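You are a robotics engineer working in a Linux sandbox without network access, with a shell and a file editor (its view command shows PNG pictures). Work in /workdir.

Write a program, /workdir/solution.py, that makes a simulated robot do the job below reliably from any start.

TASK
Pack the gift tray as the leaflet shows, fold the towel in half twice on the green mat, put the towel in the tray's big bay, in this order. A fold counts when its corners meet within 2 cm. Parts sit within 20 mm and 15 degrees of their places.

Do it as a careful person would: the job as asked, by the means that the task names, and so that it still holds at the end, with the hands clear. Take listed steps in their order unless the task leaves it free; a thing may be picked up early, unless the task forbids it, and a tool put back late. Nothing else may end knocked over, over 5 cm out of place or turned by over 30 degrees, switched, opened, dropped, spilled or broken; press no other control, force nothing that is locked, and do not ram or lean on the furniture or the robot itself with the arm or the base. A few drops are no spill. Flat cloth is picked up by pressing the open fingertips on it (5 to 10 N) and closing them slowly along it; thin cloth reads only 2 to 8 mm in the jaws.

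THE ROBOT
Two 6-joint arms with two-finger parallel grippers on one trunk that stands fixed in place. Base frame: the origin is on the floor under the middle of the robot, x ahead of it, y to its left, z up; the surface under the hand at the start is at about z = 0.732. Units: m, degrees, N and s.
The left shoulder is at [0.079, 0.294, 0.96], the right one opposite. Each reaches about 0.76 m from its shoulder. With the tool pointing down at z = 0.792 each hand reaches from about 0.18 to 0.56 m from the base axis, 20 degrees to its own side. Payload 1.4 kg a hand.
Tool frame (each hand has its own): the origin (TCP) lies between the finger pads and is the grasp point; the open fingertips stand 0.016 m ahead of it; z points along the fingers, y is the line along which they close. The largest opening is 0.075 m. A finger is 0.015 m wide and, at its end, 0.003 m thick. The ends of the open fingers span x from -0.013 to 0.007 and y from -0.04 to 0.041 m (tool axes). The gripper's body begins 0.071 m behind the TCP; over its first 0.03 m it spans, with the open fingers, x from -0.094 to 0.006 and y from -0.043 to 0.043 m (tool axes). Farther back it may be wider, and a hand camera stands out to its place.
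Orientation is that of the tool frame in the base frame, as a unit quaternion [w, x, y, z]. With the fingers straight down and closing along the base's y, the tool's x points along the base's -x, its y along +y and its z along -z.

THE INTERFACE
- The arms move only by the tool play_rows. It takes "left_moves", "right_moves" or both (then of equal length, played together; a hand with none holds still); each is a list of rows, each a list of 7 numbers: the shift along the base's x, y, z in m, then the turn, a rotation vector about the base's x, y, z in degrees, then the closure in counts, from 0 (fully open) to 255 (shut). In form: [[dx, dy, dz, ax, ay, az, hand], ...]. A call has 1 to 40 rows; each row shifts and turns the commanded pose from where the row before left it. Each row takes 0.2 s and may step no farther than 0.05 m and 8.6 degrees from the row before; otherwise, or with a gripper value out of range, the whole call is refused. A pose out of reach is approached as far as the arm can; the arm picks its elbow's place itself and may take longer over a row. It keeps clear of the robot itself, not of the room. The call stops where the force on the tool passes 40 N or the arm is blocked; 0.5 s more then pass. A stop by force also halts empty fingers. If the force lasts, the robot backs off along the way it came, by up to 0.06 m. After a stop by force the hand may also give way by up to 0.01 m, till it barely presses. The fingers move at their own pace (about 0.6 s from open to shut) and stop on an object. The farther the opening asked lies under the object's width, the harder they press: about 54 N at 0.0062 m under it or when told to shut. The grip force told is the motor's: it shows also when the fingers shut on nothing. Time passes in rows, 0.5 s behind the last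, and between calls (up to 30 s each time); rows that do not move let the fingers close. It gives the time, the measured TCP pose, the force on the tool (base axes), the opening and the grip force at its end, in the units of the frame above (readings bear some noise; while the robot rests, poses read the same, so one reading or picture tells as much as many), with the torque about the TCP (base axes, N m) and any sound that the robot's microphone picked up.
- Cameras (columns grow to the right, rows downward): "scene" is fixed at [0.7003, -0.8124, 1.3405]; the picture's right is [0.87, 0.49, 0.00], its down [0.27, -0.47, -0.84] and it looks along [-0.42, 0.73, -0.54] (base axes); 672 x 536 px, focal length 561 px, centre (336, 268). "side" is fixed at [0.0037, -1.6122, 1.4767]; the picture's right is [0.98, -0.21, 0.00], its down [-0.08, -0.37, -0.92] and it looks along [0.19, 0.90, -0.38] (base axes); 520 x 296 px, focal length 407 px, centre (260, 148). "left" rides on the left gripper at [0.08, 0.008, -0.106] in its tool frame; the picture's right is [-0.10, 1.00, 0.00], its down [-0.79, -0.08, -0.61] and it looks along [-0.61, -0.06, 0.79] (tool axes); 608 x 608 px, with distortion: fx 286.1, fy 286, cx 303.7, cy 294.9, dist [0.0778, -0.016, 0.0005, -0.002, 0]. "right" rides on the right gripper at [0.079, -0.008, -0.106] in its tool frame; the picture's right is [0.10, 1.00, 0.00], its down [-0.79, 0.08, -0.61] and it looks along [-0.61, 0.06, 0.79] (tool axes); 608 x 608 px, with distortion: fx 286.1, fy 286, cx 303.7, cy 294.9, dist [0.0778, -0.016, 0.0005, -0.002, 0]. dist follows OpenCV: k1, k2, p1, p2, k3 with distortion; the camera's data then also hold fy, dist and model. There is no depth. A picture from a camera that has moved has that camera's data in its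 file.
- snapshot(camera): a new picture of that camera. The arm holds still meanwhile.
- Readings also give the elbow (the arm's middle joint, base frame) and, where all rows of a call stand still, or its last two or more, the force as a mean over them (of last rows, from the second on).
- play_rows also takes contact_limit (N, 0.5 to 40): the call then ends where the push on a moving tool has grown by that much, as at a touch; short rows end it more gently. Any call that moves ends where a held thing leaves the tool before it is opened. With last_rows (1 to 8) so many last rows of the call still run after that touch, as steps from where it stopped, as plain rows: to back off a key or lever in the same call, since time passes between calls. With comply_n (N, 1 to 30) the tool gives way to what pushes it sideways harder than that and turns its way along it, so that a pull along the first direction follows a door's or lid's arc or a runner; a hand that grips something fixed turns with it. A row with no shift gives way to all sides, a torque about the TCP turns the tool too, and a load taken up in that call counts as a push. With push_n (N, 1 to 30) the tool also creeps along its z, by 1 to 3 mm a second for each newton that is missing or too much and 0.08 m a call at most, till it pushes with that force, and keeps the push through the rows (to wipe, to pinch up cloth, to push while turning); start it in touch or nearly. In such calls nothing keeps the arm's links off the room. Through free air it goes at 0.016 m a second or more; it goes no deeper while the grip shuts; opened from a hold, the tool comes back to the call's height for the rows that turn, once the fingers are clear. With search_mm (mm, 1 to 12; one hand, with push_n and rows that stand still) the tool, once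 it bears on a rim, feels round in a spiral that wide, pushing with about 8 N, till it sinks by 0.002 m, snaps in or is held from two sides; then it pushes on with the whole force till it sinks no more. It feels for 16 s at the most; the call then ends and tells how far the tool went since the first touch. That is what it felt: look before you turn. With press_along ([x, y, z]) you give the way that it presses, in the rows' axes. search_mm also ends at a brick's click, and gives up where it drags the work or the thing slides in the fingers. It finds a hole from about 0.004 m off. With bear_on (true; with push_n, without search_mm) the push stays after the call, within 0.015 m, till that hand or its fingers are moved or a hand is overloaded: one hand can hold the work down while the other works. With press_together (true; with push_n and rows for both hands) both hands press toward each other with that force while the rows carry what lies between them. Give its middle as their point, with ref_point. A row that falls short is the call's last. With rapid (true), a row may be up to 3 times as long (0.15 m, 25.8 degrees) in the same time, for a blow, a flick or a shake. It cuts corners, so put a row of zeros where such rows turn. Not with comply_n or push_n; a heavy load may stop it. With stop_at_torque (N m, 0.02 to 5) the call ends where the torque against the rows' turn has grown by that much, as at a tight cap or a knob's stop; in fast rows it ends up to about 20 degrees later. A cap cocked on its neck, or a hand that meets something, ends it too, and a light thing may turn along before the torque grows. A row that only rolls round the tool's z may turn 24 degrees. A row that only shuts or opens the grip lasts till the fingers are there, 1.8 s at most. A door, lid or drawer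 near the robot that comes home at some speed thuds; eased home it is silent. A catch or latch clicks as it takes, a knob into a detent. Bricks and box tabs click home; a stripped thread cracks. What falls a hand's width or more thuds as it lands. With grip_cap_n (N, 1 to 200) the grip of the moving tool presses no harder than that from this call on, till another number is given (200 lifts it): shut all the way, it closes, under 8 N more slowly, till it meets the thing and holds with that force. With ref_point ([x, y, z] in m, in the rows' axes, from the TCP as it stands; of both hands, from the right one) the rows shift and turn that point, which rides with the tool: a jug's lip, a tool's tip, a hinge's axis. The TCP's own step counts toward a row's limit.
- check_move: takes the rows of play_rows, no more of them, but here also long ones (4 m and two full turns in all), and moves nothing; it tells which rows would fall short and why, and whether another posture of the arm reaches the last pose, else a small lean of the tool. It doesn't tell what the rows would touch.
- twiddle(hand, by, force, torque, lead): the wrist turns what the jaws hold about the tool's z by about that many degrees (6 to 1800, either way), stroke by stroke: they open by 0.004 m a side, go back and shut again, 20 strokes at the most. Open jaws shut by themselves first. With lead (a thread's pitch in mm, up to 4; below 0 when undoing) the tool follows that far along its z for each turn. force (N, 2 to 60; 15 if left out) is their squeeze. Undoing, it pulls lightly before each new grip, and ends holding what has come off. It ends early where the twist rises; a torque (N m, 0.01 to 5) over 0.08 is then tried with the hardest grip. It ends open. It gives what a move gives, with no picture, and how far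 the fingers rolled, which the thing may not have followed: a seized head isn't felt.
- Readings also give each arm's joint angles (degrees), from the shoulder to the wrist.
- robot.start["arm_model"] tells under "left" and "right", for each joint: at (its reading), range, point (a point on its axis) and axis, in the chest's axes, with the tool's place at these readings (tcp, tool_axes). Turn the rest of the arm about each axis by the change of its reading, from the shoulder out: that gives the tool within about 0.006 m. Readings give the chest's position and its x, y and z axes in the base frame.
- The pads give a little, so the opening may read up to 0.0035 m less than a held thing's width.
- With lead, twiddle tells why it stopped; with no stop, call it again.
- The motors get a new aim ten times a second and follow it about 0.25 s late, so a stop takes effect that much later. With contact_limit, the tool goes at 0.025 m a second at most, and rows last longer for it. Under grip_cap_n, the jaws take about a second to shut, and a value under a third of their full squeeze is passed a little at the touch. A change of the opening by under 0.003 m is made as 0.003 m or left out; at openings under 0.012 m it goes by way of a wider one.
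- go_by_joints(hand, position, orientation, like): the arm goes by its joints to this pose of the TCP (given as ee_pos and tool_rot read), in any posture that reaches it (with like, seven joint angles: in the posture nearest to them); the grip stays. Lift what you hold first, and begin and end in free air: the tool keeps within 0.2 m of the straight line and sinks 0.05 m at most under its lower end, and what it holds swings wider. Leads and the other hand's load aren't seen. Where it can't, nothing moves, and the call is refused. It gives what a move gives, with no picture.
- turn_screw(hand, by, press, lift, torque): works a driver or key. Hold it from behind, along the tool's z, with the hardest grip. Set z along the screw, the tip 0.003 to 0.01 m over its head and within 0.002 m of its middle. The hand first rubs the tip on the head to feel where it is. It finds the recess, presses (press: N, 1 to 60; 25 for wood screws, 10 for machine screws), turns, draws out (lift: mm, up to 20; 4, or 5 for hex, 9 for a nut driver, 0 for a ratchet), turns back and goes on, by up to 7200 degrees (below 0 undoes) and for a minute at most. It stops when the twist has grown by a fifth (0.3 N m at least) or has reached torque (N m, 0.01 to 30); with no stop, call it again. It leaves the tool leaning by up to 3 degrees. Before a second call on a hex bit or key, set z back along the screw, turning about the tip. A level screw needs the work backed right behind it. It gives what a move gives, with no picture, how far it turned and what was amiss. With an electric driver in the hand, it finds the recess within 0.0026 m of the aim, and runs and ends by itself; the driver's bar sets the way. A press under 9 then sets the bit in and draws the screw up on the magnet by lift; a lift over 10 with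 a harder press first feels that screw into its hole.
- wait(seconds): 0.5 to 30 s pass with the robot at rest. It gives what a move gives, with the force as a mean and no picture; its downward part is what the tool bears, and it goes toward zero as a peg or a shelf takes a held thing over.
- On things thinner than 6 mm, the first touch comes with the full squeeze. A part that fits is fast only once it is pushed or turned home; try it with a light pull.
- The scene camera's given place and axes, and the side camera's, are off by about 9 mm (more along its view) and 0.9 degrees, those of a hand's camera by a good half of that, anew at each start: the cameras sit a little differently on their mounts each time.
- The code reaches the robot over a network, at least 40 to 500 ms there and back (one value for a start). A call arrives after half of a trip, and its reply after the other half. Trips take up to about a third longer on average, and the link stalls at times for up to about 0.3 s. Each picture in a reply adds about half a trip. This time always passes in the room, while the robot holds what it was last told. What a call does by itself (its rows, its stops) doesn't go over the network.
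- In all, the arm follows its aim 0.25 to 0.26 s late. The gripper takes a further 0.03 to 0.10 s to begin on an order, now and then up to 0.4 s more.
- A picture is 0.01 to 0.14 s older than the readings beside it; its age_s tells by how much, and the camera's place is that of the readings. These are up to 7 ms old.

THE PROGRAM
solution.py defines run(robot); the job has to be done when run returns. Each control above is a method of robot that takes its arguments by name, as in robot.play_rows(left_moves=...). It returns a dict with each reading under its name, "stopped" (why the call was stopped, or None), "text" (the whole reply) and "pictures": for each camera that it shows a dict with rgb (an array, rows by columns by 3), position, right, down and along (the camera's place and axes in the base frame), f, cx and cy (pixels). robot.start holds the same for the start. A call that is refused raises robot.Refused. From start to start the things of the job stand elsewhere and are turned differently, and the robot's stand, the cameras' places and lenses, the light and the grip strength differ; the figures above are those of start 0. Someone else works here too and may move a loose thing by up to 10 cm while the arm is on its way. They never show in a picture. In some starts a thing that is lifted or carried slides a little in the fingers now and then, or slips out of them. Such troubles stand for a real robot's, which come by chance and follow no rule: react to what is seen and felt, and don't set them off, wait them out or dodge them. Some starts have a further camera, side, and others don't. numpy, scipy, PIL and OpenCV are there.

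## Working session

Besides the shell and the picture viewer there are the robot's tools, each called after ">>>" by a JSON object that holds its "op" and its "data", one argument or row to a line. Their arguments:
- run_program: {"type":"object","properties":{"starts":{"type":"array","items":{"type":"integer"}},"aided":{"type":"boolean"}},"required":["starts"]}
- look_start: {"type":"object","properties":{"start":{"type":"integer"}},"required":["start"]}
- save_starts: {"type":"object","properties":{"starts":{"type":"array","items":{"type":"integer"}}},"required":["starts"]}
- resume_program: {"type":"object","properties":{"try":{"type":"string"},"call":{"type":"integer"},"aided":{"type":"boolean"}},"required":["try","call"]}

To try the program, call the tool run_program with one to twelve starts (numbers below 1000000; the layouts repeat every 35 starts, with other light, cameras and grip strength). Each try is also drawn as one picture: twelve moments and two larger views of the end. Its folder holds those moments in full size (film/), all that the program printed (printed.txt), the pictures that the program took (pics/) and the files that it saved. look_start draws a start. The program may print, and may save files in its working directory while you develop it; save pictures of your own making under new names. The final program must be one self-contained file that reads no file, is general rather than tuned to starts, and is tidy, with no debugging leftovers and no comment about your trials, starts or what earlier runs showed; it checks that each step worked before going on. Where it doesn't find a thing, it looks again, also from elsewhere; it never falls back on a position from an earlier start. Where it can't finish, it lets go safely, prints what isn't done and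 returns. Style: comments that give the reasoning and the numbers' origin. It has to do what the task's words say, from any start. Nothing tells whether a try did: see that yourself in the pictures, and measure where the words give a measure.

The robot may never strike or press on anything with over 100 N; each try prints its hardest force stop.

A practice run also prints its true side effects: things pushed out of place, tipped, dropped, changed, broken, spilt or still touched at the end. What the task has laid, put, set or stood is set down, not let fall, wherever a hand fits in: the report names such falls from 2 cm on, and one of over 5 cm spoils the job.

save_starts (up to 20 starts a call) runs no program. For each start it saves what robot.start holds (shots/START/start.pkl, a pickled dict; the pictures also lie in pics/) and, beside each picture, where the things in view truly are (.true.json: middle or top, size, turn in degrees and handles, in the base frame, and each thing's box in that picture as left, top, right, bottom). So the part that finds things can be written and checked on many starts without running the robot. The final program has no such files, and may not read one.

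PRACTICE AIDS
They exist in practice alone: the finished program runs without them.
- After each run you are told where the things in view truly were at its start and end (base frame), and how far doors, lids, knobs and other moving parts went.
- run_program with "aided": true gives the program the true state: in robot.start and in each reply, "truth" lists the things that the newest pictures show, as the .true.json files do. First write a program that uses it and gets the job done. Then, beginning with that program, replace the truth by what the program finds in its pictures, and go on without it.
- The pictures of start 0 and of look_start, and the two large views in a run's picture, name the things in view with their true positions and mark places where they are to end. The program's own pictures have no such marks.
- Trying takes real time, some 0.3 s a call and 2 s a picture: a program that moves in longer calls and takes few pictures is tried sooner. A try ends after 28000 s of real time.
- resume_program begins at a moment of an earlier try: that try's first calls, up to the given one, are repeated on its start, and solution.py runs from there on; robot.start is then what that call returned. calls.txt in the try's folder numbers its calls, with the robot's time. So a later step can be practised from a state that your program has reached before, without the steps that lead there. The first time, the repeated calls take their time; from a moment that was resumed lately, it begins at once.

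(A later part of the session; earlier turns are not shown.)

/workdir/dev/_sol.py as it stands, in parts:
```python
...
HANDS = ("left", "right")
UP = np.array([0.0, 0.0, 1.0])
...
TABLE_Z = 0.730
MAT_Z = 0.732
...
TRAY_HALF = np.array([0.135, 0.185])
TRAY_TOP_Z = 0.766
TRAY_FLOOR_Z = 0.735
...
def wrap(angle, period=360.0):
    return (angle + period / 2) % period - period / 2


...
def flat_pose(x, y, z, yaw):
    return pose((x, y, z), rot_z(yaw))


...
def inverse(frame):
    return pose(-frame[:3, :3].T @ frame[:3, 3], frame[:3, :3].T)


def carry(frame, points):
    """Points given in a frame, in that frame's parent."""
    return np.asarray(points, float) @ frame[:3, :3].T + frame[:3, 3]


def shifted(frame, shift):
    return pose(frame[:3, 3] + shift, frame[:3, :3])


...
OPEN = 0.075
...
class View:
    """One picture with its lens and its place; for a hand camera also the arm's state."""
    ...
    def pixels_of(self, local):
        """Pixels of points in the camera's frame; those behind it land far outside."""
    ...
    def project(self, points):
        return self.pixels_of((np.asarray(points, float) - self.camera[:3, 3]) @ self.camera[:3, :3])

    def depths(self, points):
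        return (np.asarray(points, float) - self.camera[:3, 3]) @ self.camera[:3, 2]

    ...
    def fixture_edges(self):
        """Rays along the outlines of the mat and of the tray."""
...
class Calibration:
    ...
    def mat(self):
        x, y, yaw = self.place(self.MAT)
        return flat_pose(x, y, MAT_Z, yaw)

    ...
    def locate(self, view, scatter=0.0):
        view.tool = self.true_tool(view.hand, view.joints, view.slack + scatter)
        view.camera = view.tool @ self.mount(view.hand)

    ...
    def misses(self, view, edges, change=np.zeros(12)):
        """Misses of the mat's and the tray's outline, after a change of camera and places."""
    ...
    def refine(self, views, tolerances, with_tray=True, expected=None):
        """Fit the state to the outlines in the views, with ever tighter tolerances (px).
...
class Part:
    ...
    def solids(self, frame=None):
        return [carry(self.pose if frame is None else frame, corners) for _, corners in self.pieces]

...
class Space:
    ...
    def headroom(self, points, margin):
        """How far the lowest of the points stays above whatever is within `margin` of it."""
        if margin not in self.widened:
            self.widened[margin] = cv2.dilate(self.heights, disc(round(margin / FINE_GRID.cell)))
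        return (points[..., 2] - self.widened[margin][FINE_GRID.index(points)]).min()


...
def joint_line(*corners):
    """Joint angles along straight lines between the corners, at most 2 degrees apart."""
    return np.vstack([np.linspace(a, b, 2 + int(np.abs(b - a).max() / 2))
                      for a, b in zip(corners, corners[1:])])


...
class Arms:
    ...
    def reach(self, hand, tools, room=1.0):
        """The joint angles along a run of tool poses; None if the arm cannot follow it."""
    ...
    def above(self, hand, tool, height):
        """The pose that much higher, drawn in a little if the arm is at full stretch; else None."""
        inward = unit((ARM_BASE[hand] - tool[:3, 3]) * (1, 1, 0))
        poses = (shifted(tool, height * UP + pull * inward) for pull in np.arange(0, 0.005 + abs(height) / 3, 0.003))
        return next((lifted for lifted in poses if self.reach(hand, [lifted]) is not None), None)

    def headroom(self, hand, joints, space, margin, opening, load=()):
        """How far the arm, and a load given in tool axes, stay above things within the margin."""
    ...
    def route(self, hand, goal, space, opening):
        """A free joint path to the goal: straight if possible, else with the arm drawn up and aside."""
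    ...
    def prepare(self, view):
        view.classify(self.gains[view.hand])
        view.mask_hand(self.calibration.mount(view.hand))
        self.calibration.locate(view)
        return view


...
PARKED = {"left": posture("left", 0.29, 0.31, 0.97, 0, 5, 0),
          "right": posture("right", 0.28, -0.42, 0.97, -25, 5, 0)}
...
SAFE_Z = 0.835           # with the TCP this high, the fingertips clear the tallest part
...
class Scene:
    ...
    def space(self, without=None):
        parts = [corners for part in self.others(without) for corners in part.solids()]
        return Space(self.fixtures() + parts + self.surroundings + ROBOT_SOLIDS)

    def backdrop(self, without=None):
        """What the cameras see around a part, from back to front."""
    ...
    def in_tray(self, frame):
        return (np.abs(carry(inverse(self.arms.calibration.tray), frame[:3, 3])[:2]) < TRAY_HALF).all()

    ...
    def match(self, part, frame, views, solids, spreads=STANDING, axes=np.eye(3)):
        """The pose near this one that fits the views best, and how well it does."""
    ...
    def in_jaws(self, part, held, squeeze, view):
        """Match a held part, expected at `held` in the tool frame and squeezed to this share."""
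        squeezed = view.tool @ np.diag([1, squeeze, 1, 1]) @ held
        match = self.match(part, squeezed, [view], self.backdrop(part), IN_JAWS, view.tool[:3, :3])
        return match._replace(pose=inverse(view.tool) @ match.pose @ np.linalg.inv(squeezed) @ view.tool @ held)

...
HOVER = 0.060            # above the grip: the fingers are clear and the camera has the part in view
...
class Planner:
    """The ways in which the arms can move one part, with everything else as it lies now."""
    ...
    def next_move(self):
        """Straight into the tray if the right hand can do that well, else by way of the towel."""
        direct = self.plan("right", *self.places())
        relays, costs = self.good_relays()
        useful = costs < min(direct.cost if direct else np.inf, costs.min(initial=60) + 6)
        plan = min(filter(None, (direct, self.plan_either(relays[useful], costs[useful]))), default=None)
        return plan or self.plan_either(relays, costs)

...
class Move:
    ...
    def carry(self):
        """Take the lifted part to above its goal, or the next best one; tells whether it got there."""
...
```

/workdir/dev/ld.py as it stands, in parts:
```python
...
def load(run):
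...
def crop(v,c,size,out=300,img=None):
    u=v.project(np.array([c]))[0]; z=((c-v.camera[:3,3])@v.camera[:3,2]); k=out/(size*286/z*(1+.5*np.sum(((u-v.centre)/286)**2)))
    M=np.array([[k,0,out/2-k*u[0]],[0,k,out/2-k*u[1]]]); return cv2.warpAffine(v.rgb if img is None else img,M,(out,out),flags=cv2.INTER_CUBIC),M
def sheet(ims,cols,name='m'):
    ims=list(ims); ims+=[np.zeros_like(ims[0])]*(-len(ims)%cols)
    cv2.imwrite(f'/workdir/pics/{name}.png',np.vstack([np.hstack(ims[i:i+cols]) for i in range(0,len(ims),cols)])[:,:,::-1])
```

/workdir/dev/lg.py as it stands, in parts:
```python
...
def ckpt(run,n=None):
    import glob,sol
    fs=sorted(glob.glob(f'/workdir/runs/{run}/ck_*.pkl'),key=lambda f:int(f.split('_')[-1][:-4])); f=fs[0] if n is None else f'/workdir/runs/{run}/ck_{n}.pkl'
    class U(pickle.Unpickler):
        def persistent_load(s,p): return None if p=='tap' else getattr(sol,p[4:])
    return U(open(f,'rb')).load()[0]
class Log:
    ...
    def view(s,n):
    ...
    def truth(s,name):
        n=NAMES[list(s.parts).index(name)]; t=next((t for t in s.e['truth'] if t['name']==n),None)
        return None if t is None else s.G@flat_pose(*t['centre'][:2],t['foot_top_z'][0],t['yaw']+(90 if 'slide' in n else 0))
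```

```bash
cd /workdir/dev && ls ../runs/024_start10/ && cat > t_a.py <<'E'
from lg import *
sc=ckpt('024_start10',42); arms=sc.arms; part=sc.parts[0]
P=Planner(sc,part); pl=P.next_move(); hand=pl.hand
grip=part.grips[pl.grip]; planned=part.pose
heights = (max(HOVER, SAFE_Z - (planned @ grip)[2, 3]), HOVER)
tool = next(tool for tool in (arms.above(hand, planned @ grip, h) for h in heights) if tool is not None)
goal=arms.reach(hand,[tool])[0]; sp=sc.space()
print(arms.joints,goal,PARKED,arms.tool('left')[:3,3],tool[:3,3])
for h in HANDS:
    print(h,[round(arms.headroom(h,arms.joints[h],sp,m,OPEN),3) for m in (0,.005,.01)])
print([round(arms.headroom(hand,goal,sp,m,OPEN),3) for m in (0,.005,.01)])
print(arms.route(hand,goal,sp,OPEN) is None)
for q in joint_line(arms.joints[hand],goal): print(q.round(),[round(arms.headroom(hand,q,sp,m,OPEN),3) for m in (0,.005,.01)])
print(sc.surroundings[1].round(3)[:2])
E
python3 t_a.py; sed -n 44,58p ../runs/024_start10/out.txt | cut -c1-150
```

```text
calls.txt
ck_164.pkl
ck_210.pkl
ck_290.pkl
ck_34.pkl
ck_42.pkl
ck_89.pkl
film
film.png
log.pkl
out.txt
pics
printed.txt
solution.py
{'left': array([ 13.9, -17.9, 143.2,  36.3, 114.9,  49.9]), 'right': array([-27.9,   0.4, 105.5,  69. ,  89.3,  -2.8])} [ -5.8821   1.4583 136.1628  34.7724  85.8486 -38.1086] {'left': array([ -2.2108,  -4.1727, 110.2191,  68.9573,  89.8074,  -2.2024]), 'right': array([-28.2357,   0.256 , 105.9489,  68.8031,  89.7181,  -3.2234])} [0.2794 0.2872 0.8765] [0.2871 0.3375 0.835 ]
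left [np.float64(0.056), np.float64(0.056), np.float64(0.056)]
right [np.float64(0.174), np.float64(0.174), np.float64(0.174)]
[np.float64(0.088), np.float64(0.085), np.float64(0.06)]
True
[ 14. -18. 143.  36. 115.  50.] [np.float64(0.056), np.float64(0.056), np.float64(0.056)]
[ 13. -17. 143.  36. 114.  48.] [np.float64(0.057), np.float64(0.057), np.float64(0.056)]
[ 13. -17. 143.  36. 114.  46.] [np.float64(0.058), np.float64(0.057), np.float64(0.057)]
[ 13. -17. 143.  36. 113.  44.] [np.float64(0.058), np.float64(0.058), np.float64(0.058)]
[ 12. -16. 143.  36. 112.  42.] [np.float64(0.059), np.float64(0.059), np.float64(0.058)]
[ 12. -16. 142.  36. 112.  40.] [np.float64(0.059), np.float64(0.059), np.float64(0.058)]
[ 11. -15. 142.  36. 111.  38.] [np.float64(0.06), np.float64(0.059), np.float64(-0.065)]
[ 11. -15. 142.  36. 110.  36.] [np.float64(0.061), np.float64(-0.064), np.float64(-0.075)]
[ 10. -14. 142.  36. 110.  34.] [np.float64(-0.051), np.float64(-0.062), np.float64(-0.074)]
[ 10. -14. 142.  36. 109.  32.] [np.float64(-0.05), np.float64(-0.061), np.float64(-0.073)]
[ 10. -14. 142.  36. 108.  30.] [np.float64(-0.049), np.float64(-0.06), np.float64(-0.083)]
[  9. -13. 141.  36. 108.  28.] [np.float64(-0.047), np.float64(-0.059), np.float64(-0.082)]
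[  9. -13. 141.  36. 107.  26.] [np.float64(-0.046), np.float64(-0.058), np.float64(-0.081)]
[  8. -12. 141.  36. 107.  24.] [np.float64(-0.045), np.float64(-0.069), np.float64(-0.081)]
[  8. -12. 141.  36. 106.  23.] [np.float64(-0.044), np.float64(-0.068), np.float64(-0.08)]
[  7. -11. 141.  36. 105.  21.] [np.float64(-0.043), np.float64(-0.067), np.float64(-0.079)]
[  7. -11. 141.  36. 105.  19.] [np.float64(-0.042), np.float64(-0.054), np.float64(-0.078)]
[  6. -11. 141.  36. 104.  17.] [np.float64(-0.041), np.float64(-0.053), np.float64(-0.077)]
[  6. -10. 140.  36. 103.  15.] [np.float64(-0.04), np.float64(-0.052), np.float64(-0.076)]
[  6. -10. 140.  36. 103.  13.] [np.float64(0.067), np.float64(-0.052), np.float64(-0.076)]
[  5.  -9. 140.  36. 102.  11.] [np.float64(0.068), np.float64(-0.051), np.float64(-0.065)]
[  5.  -9. 140.  36. 101.   9.] [np.float64(0.068), np.float64(-0.04), np.float64(-0.064)]
[  4.  -8. 140.  36. 101.   7.] [np.float64(0.069), np.float64(-0.039), np.float64(-0.062)]
[  4.  -8. 140.  36. 100.   5.] [np.float64(0.069), np.float64(-0.037), np.float64(-0.055)]
[  3.  -8. 139.  35.  99.   3.] [np.float64(0.07), np.float64(0.07), np.float64(-0.052)]
[  3.  -7. 139.  35.  99.   1.] [np.float64(0.07), np.float64(0.07), np.float64(-0.043)]
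[  2.  -7. 139.  35.  98.  -1.] [np.float64(0.07), np.float64(0.07), np.float64(-0.043)]
[  2.  -6. 139.  35.  97.  -3.] [np.float64(0.071), np.float64(0.071), np.float64(-0.042)]
[  2.  -6. 139.  35.  97.  -5.] [np.float64(0.071), np.float64(0.071), np.float64(-0.042)]
[  1.  -5. 139.  35.  96.  -7.] [np.float64(0.071), np.float64(0.071), np.float64(-0.042)]
[  1.  -5. 139.  35.  96.  -9.] [np.float64(0.071), np.float64(0.071), np.float64(-0.042)]
[  0.  -5. 138.  35.  95. -11.] [np.float64(0.071), np.float64(0.071), np.float64(0.071)]
[ -0.  -4. 138.  35.  94. -13.] [np.float64(0.071), np.float64(0.071), np.float64(0.071)]
[ -1.  -4. 138.  35.  94. -15.] [np.float64(0.071), np.float64(0.071), np.float64(0.071)]
[ -1.  -3. 138.  35.  93. -17.] [np.float64(0.07), np.float64(0.07), np.float64(0.07)]
[ -1.  -3. 138.  35.  92. -19.] [np.float64(0.07), np.float64(0.07), np.float64(0.068)]
[ -2.  -2. 138.  35.  92. -21.] [np.float64(0.069), np.float64(0.069), np.float64(0.067)]
[ -2.  -2. 137.  35.  91. -22.] [np.float64(0.069), np.float64(0.069), np.float64(0.065)]
[ -3.  -2. 137.  35.  90. -24.] [np.float64(0.068), np.float64(0.068), np.float64(0.064)]
[ -3.  -1. 137.  35.  90. -26.] [np.float64(0.067), np.float64(0.067), np.float64(0.063)]
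[ -4.  -1. 137.  35.  89. -28.] [np.float64(0.066), np.float64(0.066), np.float64(0.061)]
[ -4.  -0. 137.  35.  88. -30.] [np.float64(0.065), np.float64(0.065), np.float64(0.059)]
[ -5.   0. 137.  35.  88. -32.] [np.float64(0.077), np.float64(0.064), np.float64(0.06)]
[ -5.   1. 136.  35.  87. -34.] [np.float64(0.09), np.float64(0.063), np.float64(0.059)]
[ -5.   1. 136.  35.  86. -36.] [np.float64(0.089), np.float64(0.074), np.float64(0.058)]
[ -6.   1. 136.  35.  86. -38.] [np.float64(0.088), np.float64(0.085), np.float64(0.06)]
[[-0.209  0.438  0.732]
 [-0.209  0.438  1.732]]
#36 snap left idx 15 (2.1)
LOSE left slide [0.281 0.366 0.76 ]
RECHECK left slide False LOST q0.98 s0.69 [('left slide', 'q0.98 s0.69')]
FAILED approach left slide
#37 t71.4 (125+2.6) 8  l [0.2906, 0.3576, 0.9073] [-11   5 116  60  91 -12] F [0.5, -1.0, -1.6] w 0.075 0.1  
#38 snap left idx 16 (1.5)
#39 t73.8 (130+1.9) 4  l [0.3257, 0.3177, 0.8886] [ -3  12 113  56  91  -2] F [-1.7, 1.3, 0.3] w 0.075 0.0  
#40 snap left idx 17 (1.8)
#41 t77.0 (134+2.7) 10  l [0.2847, 0.2852, 0.8824] [ 14 -18 143  36 115  50] F [2.2, -0.2, 0.0] w 0.075 0.1  
#42 snap left idx 18 (1.4)
EXAMINED left slide True [0.309 0.323 0.76 ]
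SEARCHED left slide (310,323,730|-32 t0) err [ 1  0 -1] yaw 0 truetilt 0 2s
PLAN left slide left c7.6 tilt9 pin [-26.   0.  14.] hd0 w62 o75 goal (393,-65,736|0 t0) 0.3s
TROUBLE the left arm finds no free way
CHECKPOINT 42
```

```bash
cd /workdir && awk '/^#145 /{p=1} /^#211 /{p=0} p{print substr($0,1,150)}' runs/024_start10/out.txt | grep -v snap | sed 's/t[0-9.]* ([0-9+.]*)//' | awk 'NR>6' | cut -c1-140 | head -75
```

```text
#151  2  r [0.3887, -0.066, 0.7689] [ 35  36 107  18  92   9] F [1.4, 0.5, 0.8] w 0.0592 52.0  
#152  5  r [0.3866, -0.0692, 0.7879] [ 35  34 106  23  92   9] F [0.4, 0.9, -2.1] w 0.0592 51.2  
INHAND soap (388,-71,754|118 t1) err [ 1  0 -1] yaw 1 truetilt 1 q0.58 s0.94 w 0.0592
#154  4  r [0.386, -0.0697, 0.8074] [ 35  31 105  27  92   9] F [-0.9, 0.7, -3.3] w 0.0592 51.5  
#155  28  r [0.4958, -0.5386, 0.8225] [-29  50  68  45  83 -27] F [-4.3, 2.4, -1.5] w 0.0592 51.3  
INHAND soap (502,-535,788|90 t1) err [ 2  2 -3] yaw 0 truetilt 1 q0.57 s0.95 w 0.0592
#157  3  r [0.4906, -0.5414, 0.8176] [-30  50  70  44  82 -28] F [3.6, -1.7, -0.8] w 0.0592 51.3  
#158  3  r [0.4907, -0.5411, 0.8222] [-30  49  70  44  82 -28] F [3.1, -2.0, 0.2] w 0.0592 51.0  
#159  8  r [0.4933, -0.5433, 0.7873] [-30  52  73  37  82 -28] F [1.4, 0.0, -0.6] w 0.0592 51.9  
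#160  3  r [0.4912, -0.541, 0.78] [-30  52  74  37  82 -28] F [-3.6, 1.8, 0.4] w 0.0592 51.5  
#161  4  r [0.4902, -0.5416, 0.7719] [-30  54  74  36  82 -28] F [-2.3, 1.5, -0.6] w 0.0592 51.5  
#162  2  r [0.4909, -0.5418, 0.7723] [-30  54  74  36  82 -28] F [-2.1, 0.8, -0.3] w 0.066 0.0  
#163  8  r [0.493, -0.5408, 0.8288] [-29  49  68  46  82 -28] F [-2.2, 1.1, -1.1] w 0.066 0.2  
RECHECK soap True (498,-537,735|91 t0) err [2 2 0] yaw 0 truetilt 0 q0.97 s0.83 
CHECKPOINT 164
PLAN brush left c5.2 tilt18 pin [ 0.  0. 11.] hd0 w33 o53 goal (393,-65,736|-60 t0) 0.9s
#165  10  r [0.2819, -0.4199, 0.9733] [-28   0 105  69  90  -3] F [-0.9, 0.4, -0.8] w 0.075 0.1  
#166  7  l [0.4374, 0.3345, 0.8401] [ -4  23 109  31  99  24] F [-1.9, -0.3, 0.0] w 0.053 0.1  
RECHECK brush True (434,338,730|29 t0) err [-1  1 -1] yaw 1 truetilt 0 q0.93 s1.00 
#168  9  l [0.4396, 0.3346, 0.7868] [ -4  30 114  19  99  24] F [0.2, -1.0, 1.3] w 0.053 0.1  
#169  3  l [0.4357, 0.336, 0.7835] [ -4  30 115  18  99  24] F [0.8, -0.3, 0.8] w 0.053 0.0  
RECHECK brush True (436,338,730|27 t0) err [ 0  1 -1] yaw -1 truetilt 0 q0.93 s1.00 
#171  6  l [0.4365, 0.3367, 0.755] [ -4  34 116  12  98  22] F [-5.9, -1.9, 1.2] w 0.053 0.0  
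#172  3  l [0.4364, 0.3361, 0.7545] [ -4  34 116  12  98  22] F [0.0, 0.3, 0.8] w 0.0332 25.7  
#173  2  l [0.4365, 0.3362, 0.7543] [ -4  34 116  12  98  22] F [1.3, 0.3, 1.1] w 0.0329 52.3  
#174  5  l [0.4343, 0.3362, 0.7738] [ -4  31 115  17  98  22] F [-0.1, -0.6, -1.8] w 0.0329 52.5  
INHAND brush (433,338,748|27 t0) err [-1  1 -2] yaw -1 truetilt 1 q0.87 s0.95 w 0.0329
#176  3  l [0.4348, 0.336, 0.7746] [ -4  31 115  17  98  22] F [0.9, 0.2, -0.3] w 0.0329 52.6  
#177  27  l [0.3952, -0.0719, 0.7953] [ 48  51  74  36  86 -11] F [-0.4, 1.3, -0.5] w 0.0329 51.9  
INHAND brush (397,-65,766|-59 t1) err [-1  0 -1] yaw -1 truetilt 0 q0.76 s0.96 w 0.0329
#179  3  l [0.3939, -0.0718, 0.7948] [ 48  51  73  36  86 -11] F [-1.9, 3.0, 0.5] w 0.0329 52.6  
#180  5  l [0.3934, -0.0722, 0.7763] [ 48  53  74  34  87 -11] F [0.6, 0.5, 0.7] w 0.0329 52.6  
#181  3  l [0.3926, -0.0714, 0.7734] [ 48  53  75  33  87 -11] F [0.4, -0.7, 1.0] w 0.0329 52.1  
#182  3  l [0.3928, -0.0713, 0.7654] [ 48  54  75  32  87 -11] F [-3.2, 4.3, 1.2] w 0.0329 52.1  
#183  2  l [0.3927, -0.0715, 0.7655] [ 48  54  75  32  87 -11] F [-1.7, 1.9, 0.9] w 0.0387 0.0  
#184  8  l [0.3933, -0.0699, 0.8182] [ 48  50  70  42  87 -11] F [0.7, 0.2, -0.6] w 0.0387 0.1  
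RECHECK brush True (395,-63,736|-59 t0) err [-1  2 -1] yaw 1 truetilt 0 q0.76 s1.00 
PLAN brush right c1.3 tilt21 pin [ 0.  0. 11.] hd90 w59 o75 goal (499,-612,735|-89 t0) 0.3s
#186  14  l [0.2915, 0.3082, 0.9741] [ -2  -4 110  69  90  -2] F [0.8, -1.8, 0.8] w 0.0747 0.0  
#187  13  r [0.3907, -0.0621, 0.8409] [ 36  26 104  28  92   6] F [-0.5, -0.8, 0.2] w 0.075 0.0  
RECHECK brush True (395,-64,736|-60 t0) err [-1  1 -1] yaw -0 truetilt 0 q0.74 s1.00 
#189  9  r [0.394, -0.0625, 0.7915] [ 35  33 108  19  92   6] F [-0.3, 0.9, 0.8] w 0.075 0.0  
#190  3  r [0.393, -0.0627, 0.7894] [ 36  33 108  18  92   7] F [-1.0, 0.3, 1.4] w 0.075 0.1  
RECHECK brush True (396,-62,736|-61 t0) err [ 0  2 -1] yaw -1 truetilt 0 q0.80 s1.00 
#192  6  r [0.3915, -0.0616, 0.759] [ 36  37 109  14  92   8] F [-1.3, -0.4, 1.2] w 0.075 0.1  
#193  3  r [0.395, -0.0607, 0.7597] [ 36  37 109  12  92   8] F [0.0, 0.8, -0.1] w 0.075 0.1  
#194  3  r [0.3952, -0.0609, 0.7596] [ 36  37 109  12  92   8] F [1.9, 0.5, 0.4] w 0.0592 21.0  
#195  2  r [0.3952, -0.061, 0.7595] [ 36  37 109  12  92   8] F [0.3, 0.3, 0.7] w 0.0589 51.8  
#196  5  r [0.393, -0.0629, 0.7793] [ 36  34 108  17  92   8] F [-4.9, -3.1, 0.1] w 0.0589 52.1  
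INHAND brush (393,-65,755|-61 t2) err [ 0  3 -3] yaw -0 truetilt 1 q0.73 s0.94 w 0.0589
#198  4  r [0.3921, -0.0622, 0.7986] [ 36  32 107  20  92   8] F [-0.3, -0.2, -1.3] w 0.0589 52.2  
#199  33  r [0.4948, -0.6116, 0.8121] [-36  59  54  49  79 -34] F [-3.5, 4.6, 0.0] w 0.0589 52.7  
INHAND brush (500,-608,787|-89 t0) err [ 2  1 -3] yaw -0 truetilt 0 q0.67 s0.94 w 0.0589
#201  3  r [0.4937, -0.6163, 0.8119] [-37  60  52  50  79 -34] F [-3.6, 3.7, -1.2] w 0.0589 51.8  
#202  8  r [0.4944, -0.6164, 0.7716] [-37  64  54  45  79 -34] F [0.0, -0.3, 1.3] w 0.0589 52.5  
#203  3  r [0.4916, -0.6154, 0.764] [-37  64  56  43  79 -34] F [1.6, -1.2, 0.7] w 0.0589 52.8  
#204  3  r [0.4931, -0.6169, 0.7635] [-37  64  56  43  79 -34] F [-2.5, 1.5, 1.0] w 0.0589 51.9  
#205  3  r [0.4938, -0.6176, 0.7606] [-37  64  56  42  79 -34] F [-0.7, 0.4, 1.7] w 0.0589 52.2  
#206  4  r [0.4933, -0.6111, 0.7578] [-36  63  59  40  79 -34] F [4.4, -3.3, 0.9] w 0.0589 52.3  
#207  3  r [0.4921, -0.6089, 0.758] [-36  63  60  40  79 -34] F [1.0, -1.3, 0.2] w 0.0589 52.2  
#208  2  r [0.4906, -0.608, 0.7578] [-36  63  60  41  79 -34] F [-1.8, 0.6, -0.7] w 0.0651 0.0  
#209  7  r [0.4894, -0.6062, 0.8134] [-36  59  55  50  79 -34] F [0.6, 0.2, -1.1] w 0.0651 0.2  
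RECHECK brush True (494,-606,735|-89 t0) err [ 0  1 -1] yaw 1 truetilt 0 q0.48 s0.89 
CHECKPOINT 210
PLAN bottle left c5.4 tilt21 pin [ 0. -0. 45.] hd-14 w29 o49 goal (393,-65,736|-40 t0) 0.5s
```

```bash
cd /workdir/dev && cat > t_tray.py <<'E'
import pickle,sys,glob,numpy as np
for f in sorted(glob.glob(f'/workdir/runs/{sys.argv[1]}_*/log.pkl')):
    d=pickle.load(open(f,'rb')); print(f.split('/')[-2],end=': '); last=None
    for e in d['log']:
        if 'state' in e:
            s=e['state']; a=np.radians(s[50]); r=s[51:53]-s[48:50]; r=np.array([np.cos(a)*r[0]+np.sin(a)*r[1],-np.sin(a)*r[0]+np.cos(a)*r[1]+425])
            cur=(round(r[0]),round(r[1]),round(s[53]-s[50],1))
            if last is None or max(abs(cur[0]-last[0]),abs(cur[1]-last[1]))>1: print('#%d%s'%(e['n'],e['cam'][0]),cur,end=' '); last=cur
    print()
E
python3 t_tray.py 024; python3 t_tray.py 022; grep "PLAN" ../runs/024_start10/out.txt
```

```text
024_start10: #36l (0, -1, np.float64(-0.0)) #66l (-2, -3, np.float64(0.1)) #80r (0, -2, np.float64(0.0)) #139l (0, -5, np.float64(0.1)) #156r (0, -7, np.float64(0.3)) #185l (1, -9, np.float64(0.3)) #200r (-1, -9, np.float64(0.2)) #210r (-4, -9, np.float64(-1.9)) #232l (-4, -12, np.float64(-1.8)) #239l (-2, -11, np.float64(-1.0)) #254r (-34, 2, np.float64(0.1)) #272r (-33, 4, np.float64(0.2)) #280r (-35, 4, np.float64(0.2)) #286r (-7, 2, np.float64(-0.2)) #288r (-5, 2, np.float64(-0.0)) #290r (-3, 1, np.float64(0.1)) 
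024_start13: #36l (1, -1, np.float64(-0.0)) #59l (1, 2, np.float64(-0.0)) #80r (1, 0, np.float64(0.1)) #89r (1, 2, np.float64(0.3)) #104l (2, -1, np.float64(0.2)) #112l (2, 1, np.float64(0.4)) #124r (0, 0, np.float64(0.2)) #232r (0, 2, np.float64(0.4)) #266l (-4, 0, np.float64(0.4)) #278l (-10, -5, np.float64(-0.9)) #295r (-1, 1, np.float64(0.2)) #304r (-3, 0, np.float64(0.2)) 
024_start21: #36l (1, -1, np.float64(-0.1)) #52l (2, 5, np.float64(0.1)) #73r (0, 1, np.float64(-0.0)) #117r (0, -1, np.float64(-0.0)) #143l (3, 4, np.float64(0.2)) #151l (5, 2, np.float64(0.6)) #154r (2, -1, np.float64(0.4)) #164r (0, 0, np.float64(-0.0)) #205r (1, 2, np.float64(0.2)) #209r (0, 0, np.float64(-0.0)) #235l (-2, 0, np.float64(0.1)) #260r (-4, 1, np.float64(-0.1)) #269r (-5, 3, np.float64(0.0)) 
024_start23: #36l (0, -1, np.float64(-0.2)) #51l (1, -3, np.float64(0.1)) #60l (4, 6, np.float64(0.3)) #75r (1, 1, np.float64(0.1)) #98l (1, 5, np.float64(0.7)) #107l (4, 5, np.float64(0.7)) #123r (3, 2, np.float64(0.3)) #131r (1, 2, np.float64(0.3)) #136r (0, 0, np.float64(0.1)) #154r (0, 2, np.float64(0.4)) #172l (3, 3, np.float64(0.3)) #180l (4, 6, np.float64(0.3)) #183r (2, 6, np.float64(0.5)) #189r (1, 0, np.float64(0.1)) #243l (0, 2, np.float64(0.2)) #249l (2, 0, np.float64(0.7)) #294l (3, 8, np.float64(0.8)) #301l (5, 7, np.float64(0.8)) #317r (1, 0, np.float64(-0.0)) 
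024_start34: #36l (0, 0, np.float64(-0.1)) #151l (1, 3, np.float64(-0.1)) #175r (0, 1, np.float64(-0.3)) #223r (1, 3, np.float64(0.3)) 
024_start7: #36l (1, -1, np.float64(-0.0)) #46l (2, 2, np.float64(0.0)) #55l (2, 4, np.float64(0.2)) #60l (3, 2, np.float64(0.1)) #75r (1, 1, np.float64(0.1)) #99l (1, 6, np.float64(0.4)) #107l (4, 6, np.float64(0.3)) #120r (0, 2, np.float64(0.2)) #151l (0, 5, np.float64(0.3)) #168r (-1, 3, np.float64(-0.1)) #176r (-1, 6, np.float64(0.0)) #197l (-3, 6, np.float64(0.1)) #212r (0, 3, np.float64(0.1)) #239l (-2, 4, np.float64(0.0)) #247l (10, 5, np.float64(0.5)) #262r (0, 3, np.float64(0.3)) 
022_start0: #36l (0, -1, np.float64(-0.0)) #104l (-3, -3, np.float64(-0.4)) #123r (1, -1, np.float64(0.2)) #218l (1, 5, np.float64(0.3)) #260l (0, 7, np.float64(0.8)) #288r (0, 3, np.float64(0.8)) #305r (-2, 3, np.float64(0.6)) #309r (0, 2, np.float64(0.6)) #324l (0, 5, np.float64(0.4)) #335l (-2, 6, np.float64(0.4)) #349r (-1, 2, np.float64(0.7)) #359r (-1, 4, np.float64(0.9)) 
022_start10: #36l (0, -1, np.float64(0.0)) #121r (0, -3, np.float64(0.1)) #133r (0, -1, np.float64(0.3)) #159l (0, -3, np.float64(0.3)) #164l (0, -5, np.float64(0.1)) #166l (0, -7, np.float64(-0.0)) #168l (4, -6, np.float64(0.4)) #171r (3, -1, np.float64(0.5)) #176l (3, -4, np.float64(0.4)) #179r (3, -1, np.float64(0.1)) #185l (3, -3, np.float64(0.1)) #188r (0, -2, np.float64(-0.7)) #200r (0, 0, np.float64(-0.1)) #202r (2, 0, np.float64(0.0)) #216r (0, 1, np.float64(0.0)) #225l (0, -1, np.float64(0.0)) #227l (0, -3, np.float64(0.0)) #229l (4, -3, np.float64(0.4)) #232r (4, -1, np.float64(0.1)) #237l (2, -2, np.float64(-0.1)) #248r (0, -2, np.float64(-0.8)) #254l (0, -4, np.float64(-0.8)) #261r (-1, 0, np.float64(-0.1)) #263r (1, 0, np.float64(0.0)) #289l (0, -6, np.float64(-0.1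)) #291l (4, -6, np.float64(0.3)) #298r (4, -1, np.float64(-0.1)) #303l (4, -3, np.float64(-0.2)) #306r (4, -1, np.float64(-0.2)) #314r (0, -2, np.float64(-0.8)) #320l (0, -4, np.float64(-0.9)) #327r (-7, 0, np.float64(-0.0)) #343r (0, 1, np.float64(0.1)) #354l (-1, -4, np.float64(-0.0)) #356l (3, -4, np.float64(0.4)) #358l (3, -6, np.float64(0.2)) #363r (0, -1, np.float64(0.0)) #379r (-3, -2, np.float64(-0.6)) #392r (-8, 0, np.float64(-0.1)) #394r (-6, 0, np.float64(-0.1)) #408r (1, 1, np.float64(0.2)) 
022_start13: #36l (1, -1, np.float64(-0.0)) #76l (2, 2, np.float64(-0.0)) #156l (-1, 2, np.float64(0.6)) #200r (1, 1, np.float64(0.2)) #217l (1, 3, np.float64(0.0)) #244r (-1, 2, np.float64(0.0)) #272l (-2, 6, np.float64(0.2)) #298r (-1, 3, np.float64(0.4)) #301r (0, 5, np.float64(0.5)) #328l (-3, 5, np.float64(0.8)) #343l (-5, 4, np.float64(0.9)) #359r (-3, 4, np.float64(0.6)) #371r (-3, 6, np.float64(0.7)) 
022_start18: #36l (1, -1, np.float64(-0.1)) #92r (1, 1, np.float64(-0.1)) #107l (1, -2, np.float64(-0.2)) #117l (3, -2, np.float64(-0.3)) #132r (1, 1, np.float64(-0.2)) #193l (1, -3, np.float64(-0.3)) #209r (1, 1, np.float64(-0.1)) #220r (1, 4, np.float64(0.0)) #249l (2, 1, np.float64(-0.0)) #310l (1, -1, np.float64(-0.3)) #326r (0, 1, np.float64(-0.3)) #337r (-1, 4, np.float64(0.1)) 
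022_start34: #36l (0, 0, np.float64(-0.1)) #118l (-4, -5, np.float64(-0.1)) #138r (1, 0, np.float64(0.1)) #212l (-1, -2, np.float64(0.1)) #226l (-1, 2, np.float64(-0.1)) #267r (0, 4, np.float64(-0.1)) #295l (0, 2, np.float64(-0.0)) #342l (0, 4, np.float64(-0.3)) 
022_start7: #36l (1, -1, np.float64(-0.0)) #48l (1, 3, np.float64(0.1)) #75r (1, 1, np.float64(0.2)) #103l (1, 4, np.float64(0.4)) #114l (2, 6, np.float64(0.5)) #129r (0, 2, np.float64(0.2)) #139r (0, 0, np.float64(0.1)) #156l (-2, 2, np.float64(-0.0)) #166l (-2, 4, np.float64(-0.0)) #193r (-1, 6, np.float64(0.4)) #252r (-2, 4, np.float64(0.4)) 
PLAN left slide left c16.8 tilt14 pin [80.  0. 16.] hd0 w65 o75 goal (393,-16,736|20 t0) 1.1s
PLAN left slide left c7.6 tilt9 pin [-26.   0.  14.] hd0 w62 o75 goal (393,-65,736|0 t0) 0.3s
PLAN right slide left c7.5 tilt9 pin [-26.   0.  14.] hd0 w62 o75 goal (393,-65,736|0 t0) 0.9s
PLAN right slide right c2.3 tilt18 pin [-36.   0.  14.] hd0 w59 o75 goal (365,-627,735|0 t0) 0.4s
PLAN soap left c6.3 tilt26 pin [ 0. -0. 14.] hd180 w42 o62 goal (394,-65,736|120 t0) 0.9s
PLAN soap right c5.9 tilt18 pin [ 0.  0. 20.] hd-90 w60 o75 goal (497,-539,738|90 t0) 1.2s
PLAN brush left c5.2 tilt18 pin [ 0.  0. 11.] hd0 w33 o53 goal (393,-65,736|-60 t0) 0.9s
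PLAN brush right c1.3 tilt21 pin [ 0.  0. 11.] hd90 w59 o75 goal (499,-612,735|-89 t0) 0.3s
PLAN bottle left c5.4 tilt21 pin [ 0. -0. 45.] hd-14 w29 o49 goal (393,-65,736|-40 t0) 0.5s
PLAN bottle left c5.4 tilt24 pin [ 0.  0. 45.] hd-14 w29 o49 goal (393,-65,736|-40 t0) 0.5s
PLAN bottle right c1.4 tilt24 pin [ 0.  0. 45.] hd75 w29 o49 goal (493,-660,735|-121 t0) 0.4s
```

```bash
cd /workdir/dev && cat > t_a.py <<'E'
from lg import *
import sys
ims=[]
for run,n in (('024_start10',139),('024_start10',156),('024_start10',210),('024_start10',254),('024_start7',247),('024_start13',278)):
    L=Log(run); s0=L.arms.calibration.state.copy(); v=L.view(n); c=L.arms.calibration; c.state[51:]=s0[51:]-s0[48:51]+c.state[48:51]; c.locate(v)
    im=v.rgb.copy(); e=v.fixture_edges()
    for rays,col in zip(e,((255,255,0),(0,255,255))):
        for p in v.pixels_of(rays): cv2.circle(im,tuple(np.round(p).astype(int)),2,col,-1)
    for z in (TABLE_Z,TRAY_TOP_Z):
        cs=np.array([(-1,-1),(1,-1),(1,1),(-1,1),(-1,-1)])*TRAY_HALF; pts=np.vstack([np.linspace(a,b,30) for a,b in zip(cs,cs[1:])]); P=carry(c.tray,np.c_[pts,np.full(len(pts),z-TRAY_FLOOR_Z)])
        P=P[v.depths(P)>.02]
        for p in v.project(P): cv2.circle(im,tuple(np.round(p).astype(int)),1,(255,0,255),-1)
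    m=c.misses(v,e); print(run,n,[(len(x),np.round(np.percentile(x,[10,50,90]),1) if len(x) else '') for x in m])
    ims.append(cv2.resize(im,(500,500)))
sheet(ims,3)
E
python3 t_a.py
```

```text
024_start10 139 [(176, array([-1.3,  1. ,  1.4])), (46, array([-6.7, -3.7, 37.8]))]
024_start10 156 [(0, ''), (79, array([-2.5, -0.4,  0.3]))]
024_start10 210 [(0, ''), (170, array([-133.7,  -12.7,   -2.2]))]
024_start10 254 [(0, ''), (102, array([-159.9,  -76.2,   -6.9]))]
024_start7 247 [(176, array([-5.4, -2.5, -0.5])), (102, array([-5.8,  7.1, 10.5]))]
024_start13 278 [(177, array([0.3, 1.1, 2.8])), (105, array([-6. , -4.2,  1.8]))]
```

View /workdir/pics/m.png

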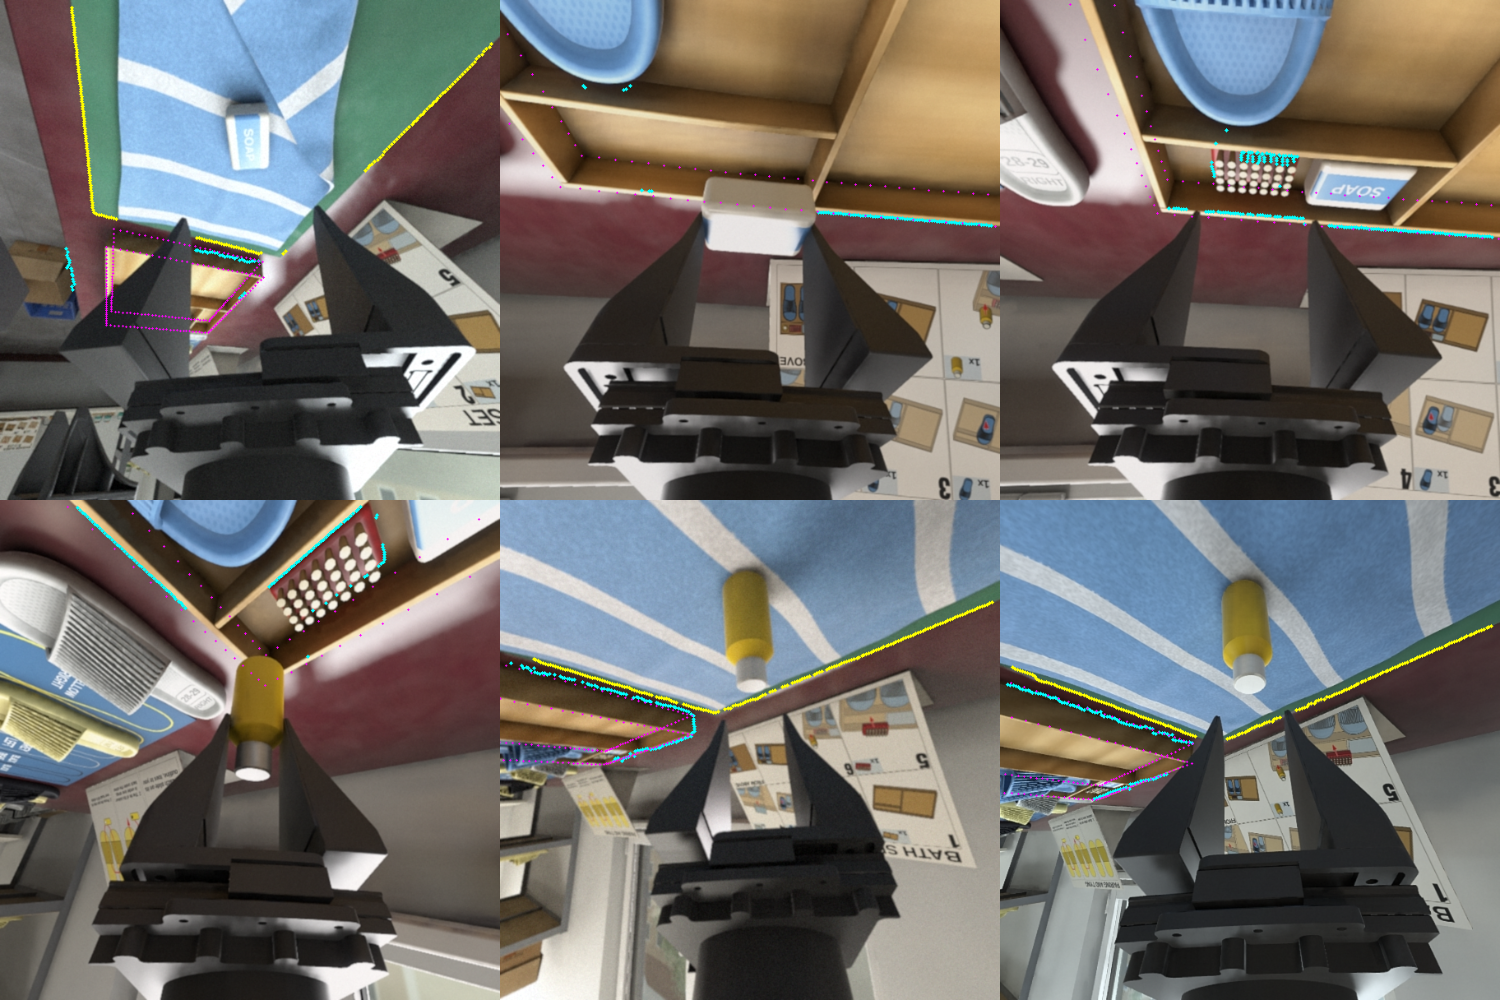

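```bash
cd /workdir/dev && cat > t_a.py <<'E'
from lg import *
import sys,glob
res={}
for run in sys.argv[1:]:
  for mode in ('none','seq','mat'):
    L=Log(run); c=L.arms.calibration; E=[]
    for e in L.L:
        if 'camera' not in e: continue
        v=L.arms.prepare(View(e['pic'],e['cam'],e['joints'],e['slack'],e['opening'])); L.e=e
        if mode!='none': c.refine([v],(3,2,1,1),with_tray=mode=='seq')
        if e.get('kind')!='rest': continue
        m=L.d['T']['green mat']; G=L.G=c.mat@inverse(flat_pose(*m['top'][:2],MAT_Z,wrap(m['yaw']+90,180)))
        p=L.parts[e['part']]; F=L.truth(p.name)
        if F is None or e['prior'] is None or p.soft: continue
        for q in L.sc.parts: q.pose=e['poses'][q.name]
        mt=L.sc.match(p,e['prior'],[v],L.sc.backdrop(p)); d=(carry(mt.pose,p.middle)-carry(F,p.middle))[:2]*1e3
        if np.abs(d).max()<12: res.setdefault((mode,'tray' if L.sc.in_tray(F) else e['cam']),[]).append(d)
for k in sorted(res): a=np.array(res[k]); print(k,len(a),a.mean(0).round(1),np.sqrt((a**2).mean(0)).round(1),np.abs(a).max(0).round(1))
E
(python3 t_a.py 024_start7 024_start10 024_start13 022_start0 022_start18 > /tmp/a1 2>&1 &  python3 t_a.py 024_start21 024_start23 024_start34 022_start13 022_start34 >/tmp/a2 2>&1; wait); cat /tmp/a1 /tmp/a2
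```

```text
('mat', 'left') 53 [-0.2  0.7] [1.  1.1] [3.7 2.4]
('mat', 'right') 30 [0.6 0.1] [0.9 0.9] [1.7 2.1]
('mat', 'tray') 13 [-0.1  1.5] [2.6 2. ] [5.  3.8]
('none', 'left') 53 [-0.2  1.3] [1.3 1.7] [3.7 4.8]
('none', 'right') 30 [1.6 0.7] [1.9 1.3] [3.4 3. ]
('none', 'tray') 13 [-0.8  0.9] [2.6 1.7] [5.2 3.5]
('seq', 'left') 53 [-0.3  0.6] [1.  1.1] [3.3 2.3]
('seq', 'right') 30 [ 0.9 -0. ] [1.1 1. ] [1.9 2.2]
('seq', 'tray') 13 [ 1.7 -0.7] [2.2 1.9] [5.7 3. ]
('mat', 'left') 44 [-0.3  0.2] [1.4 1.6] [4.4 4.8]
('mat', 'right') 26 [0.8 0.4] [1.  0.6] [2.1 1.5]
('mat', 'tray') 13 [-1.2  0.9] [2.2 1.8] [6.6 4. ]
('none', 'left') 44 [-1.2  0.2] [2.1 2.1] [5.1 5.4]
('none', 'right') 26 [1.7 1. ] [2.1 1.4] [4.2 2.3]
('none', 'tray') 13 [-1.   0.6] [2.1 1.7] [6.2 3.2]
('seq', 'left') 44 [-0.4  0.3] [1.4 1.6] [4.5 4.2]
('seq', 'right') 26 [1.  0.3] [1.2 0.6] [2.4 1.3]
('seq', 'tray') 13 [0.4 0.1] [1.2 2.4] [2.2 5.3]
```

```bash
cd /workdir/dev && cat > t_a.py <<'E'
from lg import *
import sys
ims=[]
L=Log('024_start10')
for n,name in ((100,'soap'),(103,'soap'),(107,'soap'),(54,'right slide')):
    v=L.view(n); p=L.parts[name]; F=L.truth(name); P=L.e['prior']
    im,M=crop(v,carry(P,p.middle),.16 if name=='soap' else .3,480)
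    for fr,col in ((P,(255,0,0)),(F,(0,255,0))):
        for s in p.solids(fr):
            q=v.project(s)@M[:,:2].T+M[:,2]; cv2.polylines(im,[cv2.convexHull(q.astype(np.int32))],True,col,1)
    ims.append(im); sol=L.sc.backdrop(p)
    print(n,(inverse(v.tool)@P)[:3,3]*1e3,(inverse(v.tool)@F)[:3,3]*1e3)
    if name=='soap':
      for dz in (0,.005,.01,.015,.02):
        m=L.sc.in_jaws(p,inverse(v.tool)@shifted(P,-dz*UP),1,v); print(dz,round(m.quality,2),round(m.score*1e6),(carry(v.tool@m.pose,p.middle)-carry(F,p.middle))*1e3)
sheet(ims,4)
E
python3 t_a.py
```

```text
100 [ 5.8178  0.7932 22.4479] [ 1.9247 -1.1863 22.0792]
0 0.87 1723 [ 2.8197  0.0636 -0.7887]
0.005 0.88 1845 [ 3.2076 -0.2636 -1.099 ]
0.01 0.87 1838 [ 3.042   0.1024 -0.7289]
0.015 0.87 1853 [ 3.0086  0.294  -0.8083]
0.02 0.87 1907 [ 3.8178 -0.5521 -1.3497]
103 [ 5.4412 -0.0827 22.3766] [13.8034  0.689  38.7404]
0 0.32 707 [-0.8922 -0.4554 16.5802]
0.005 0.33 735 [-0.2324 -1.6225 14.4875]
0.01 0.37 894 [ 0.2369 -1.3492  3.9013]
0.015 0.39 944 [-0.3372 -0.3893  0.0189]
0.02 0.41 994 [ 0.4314 -1.7516 -1.4029]
107 [ 5.4187  0.2531 22.3993] [13.7111  0.2367 38.1014]
0 0.33 709 [ 0.5885 -0.99   13.054 ]
0.005 0.42 1046 [ 1.4698 -1.4948  4.0267]
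0.01 0.39 938 [ 1.0189 -0.7356  3.0542]
0.015 0.4 991 [ 1.1369 -0.939   2.0785]
0.02 0.4 1022 [ 1.027  -0.7568  0.8804]
54 [-25.4936  -0.155   35.0055] [-23.5972  -0.9057  30.5705]
```

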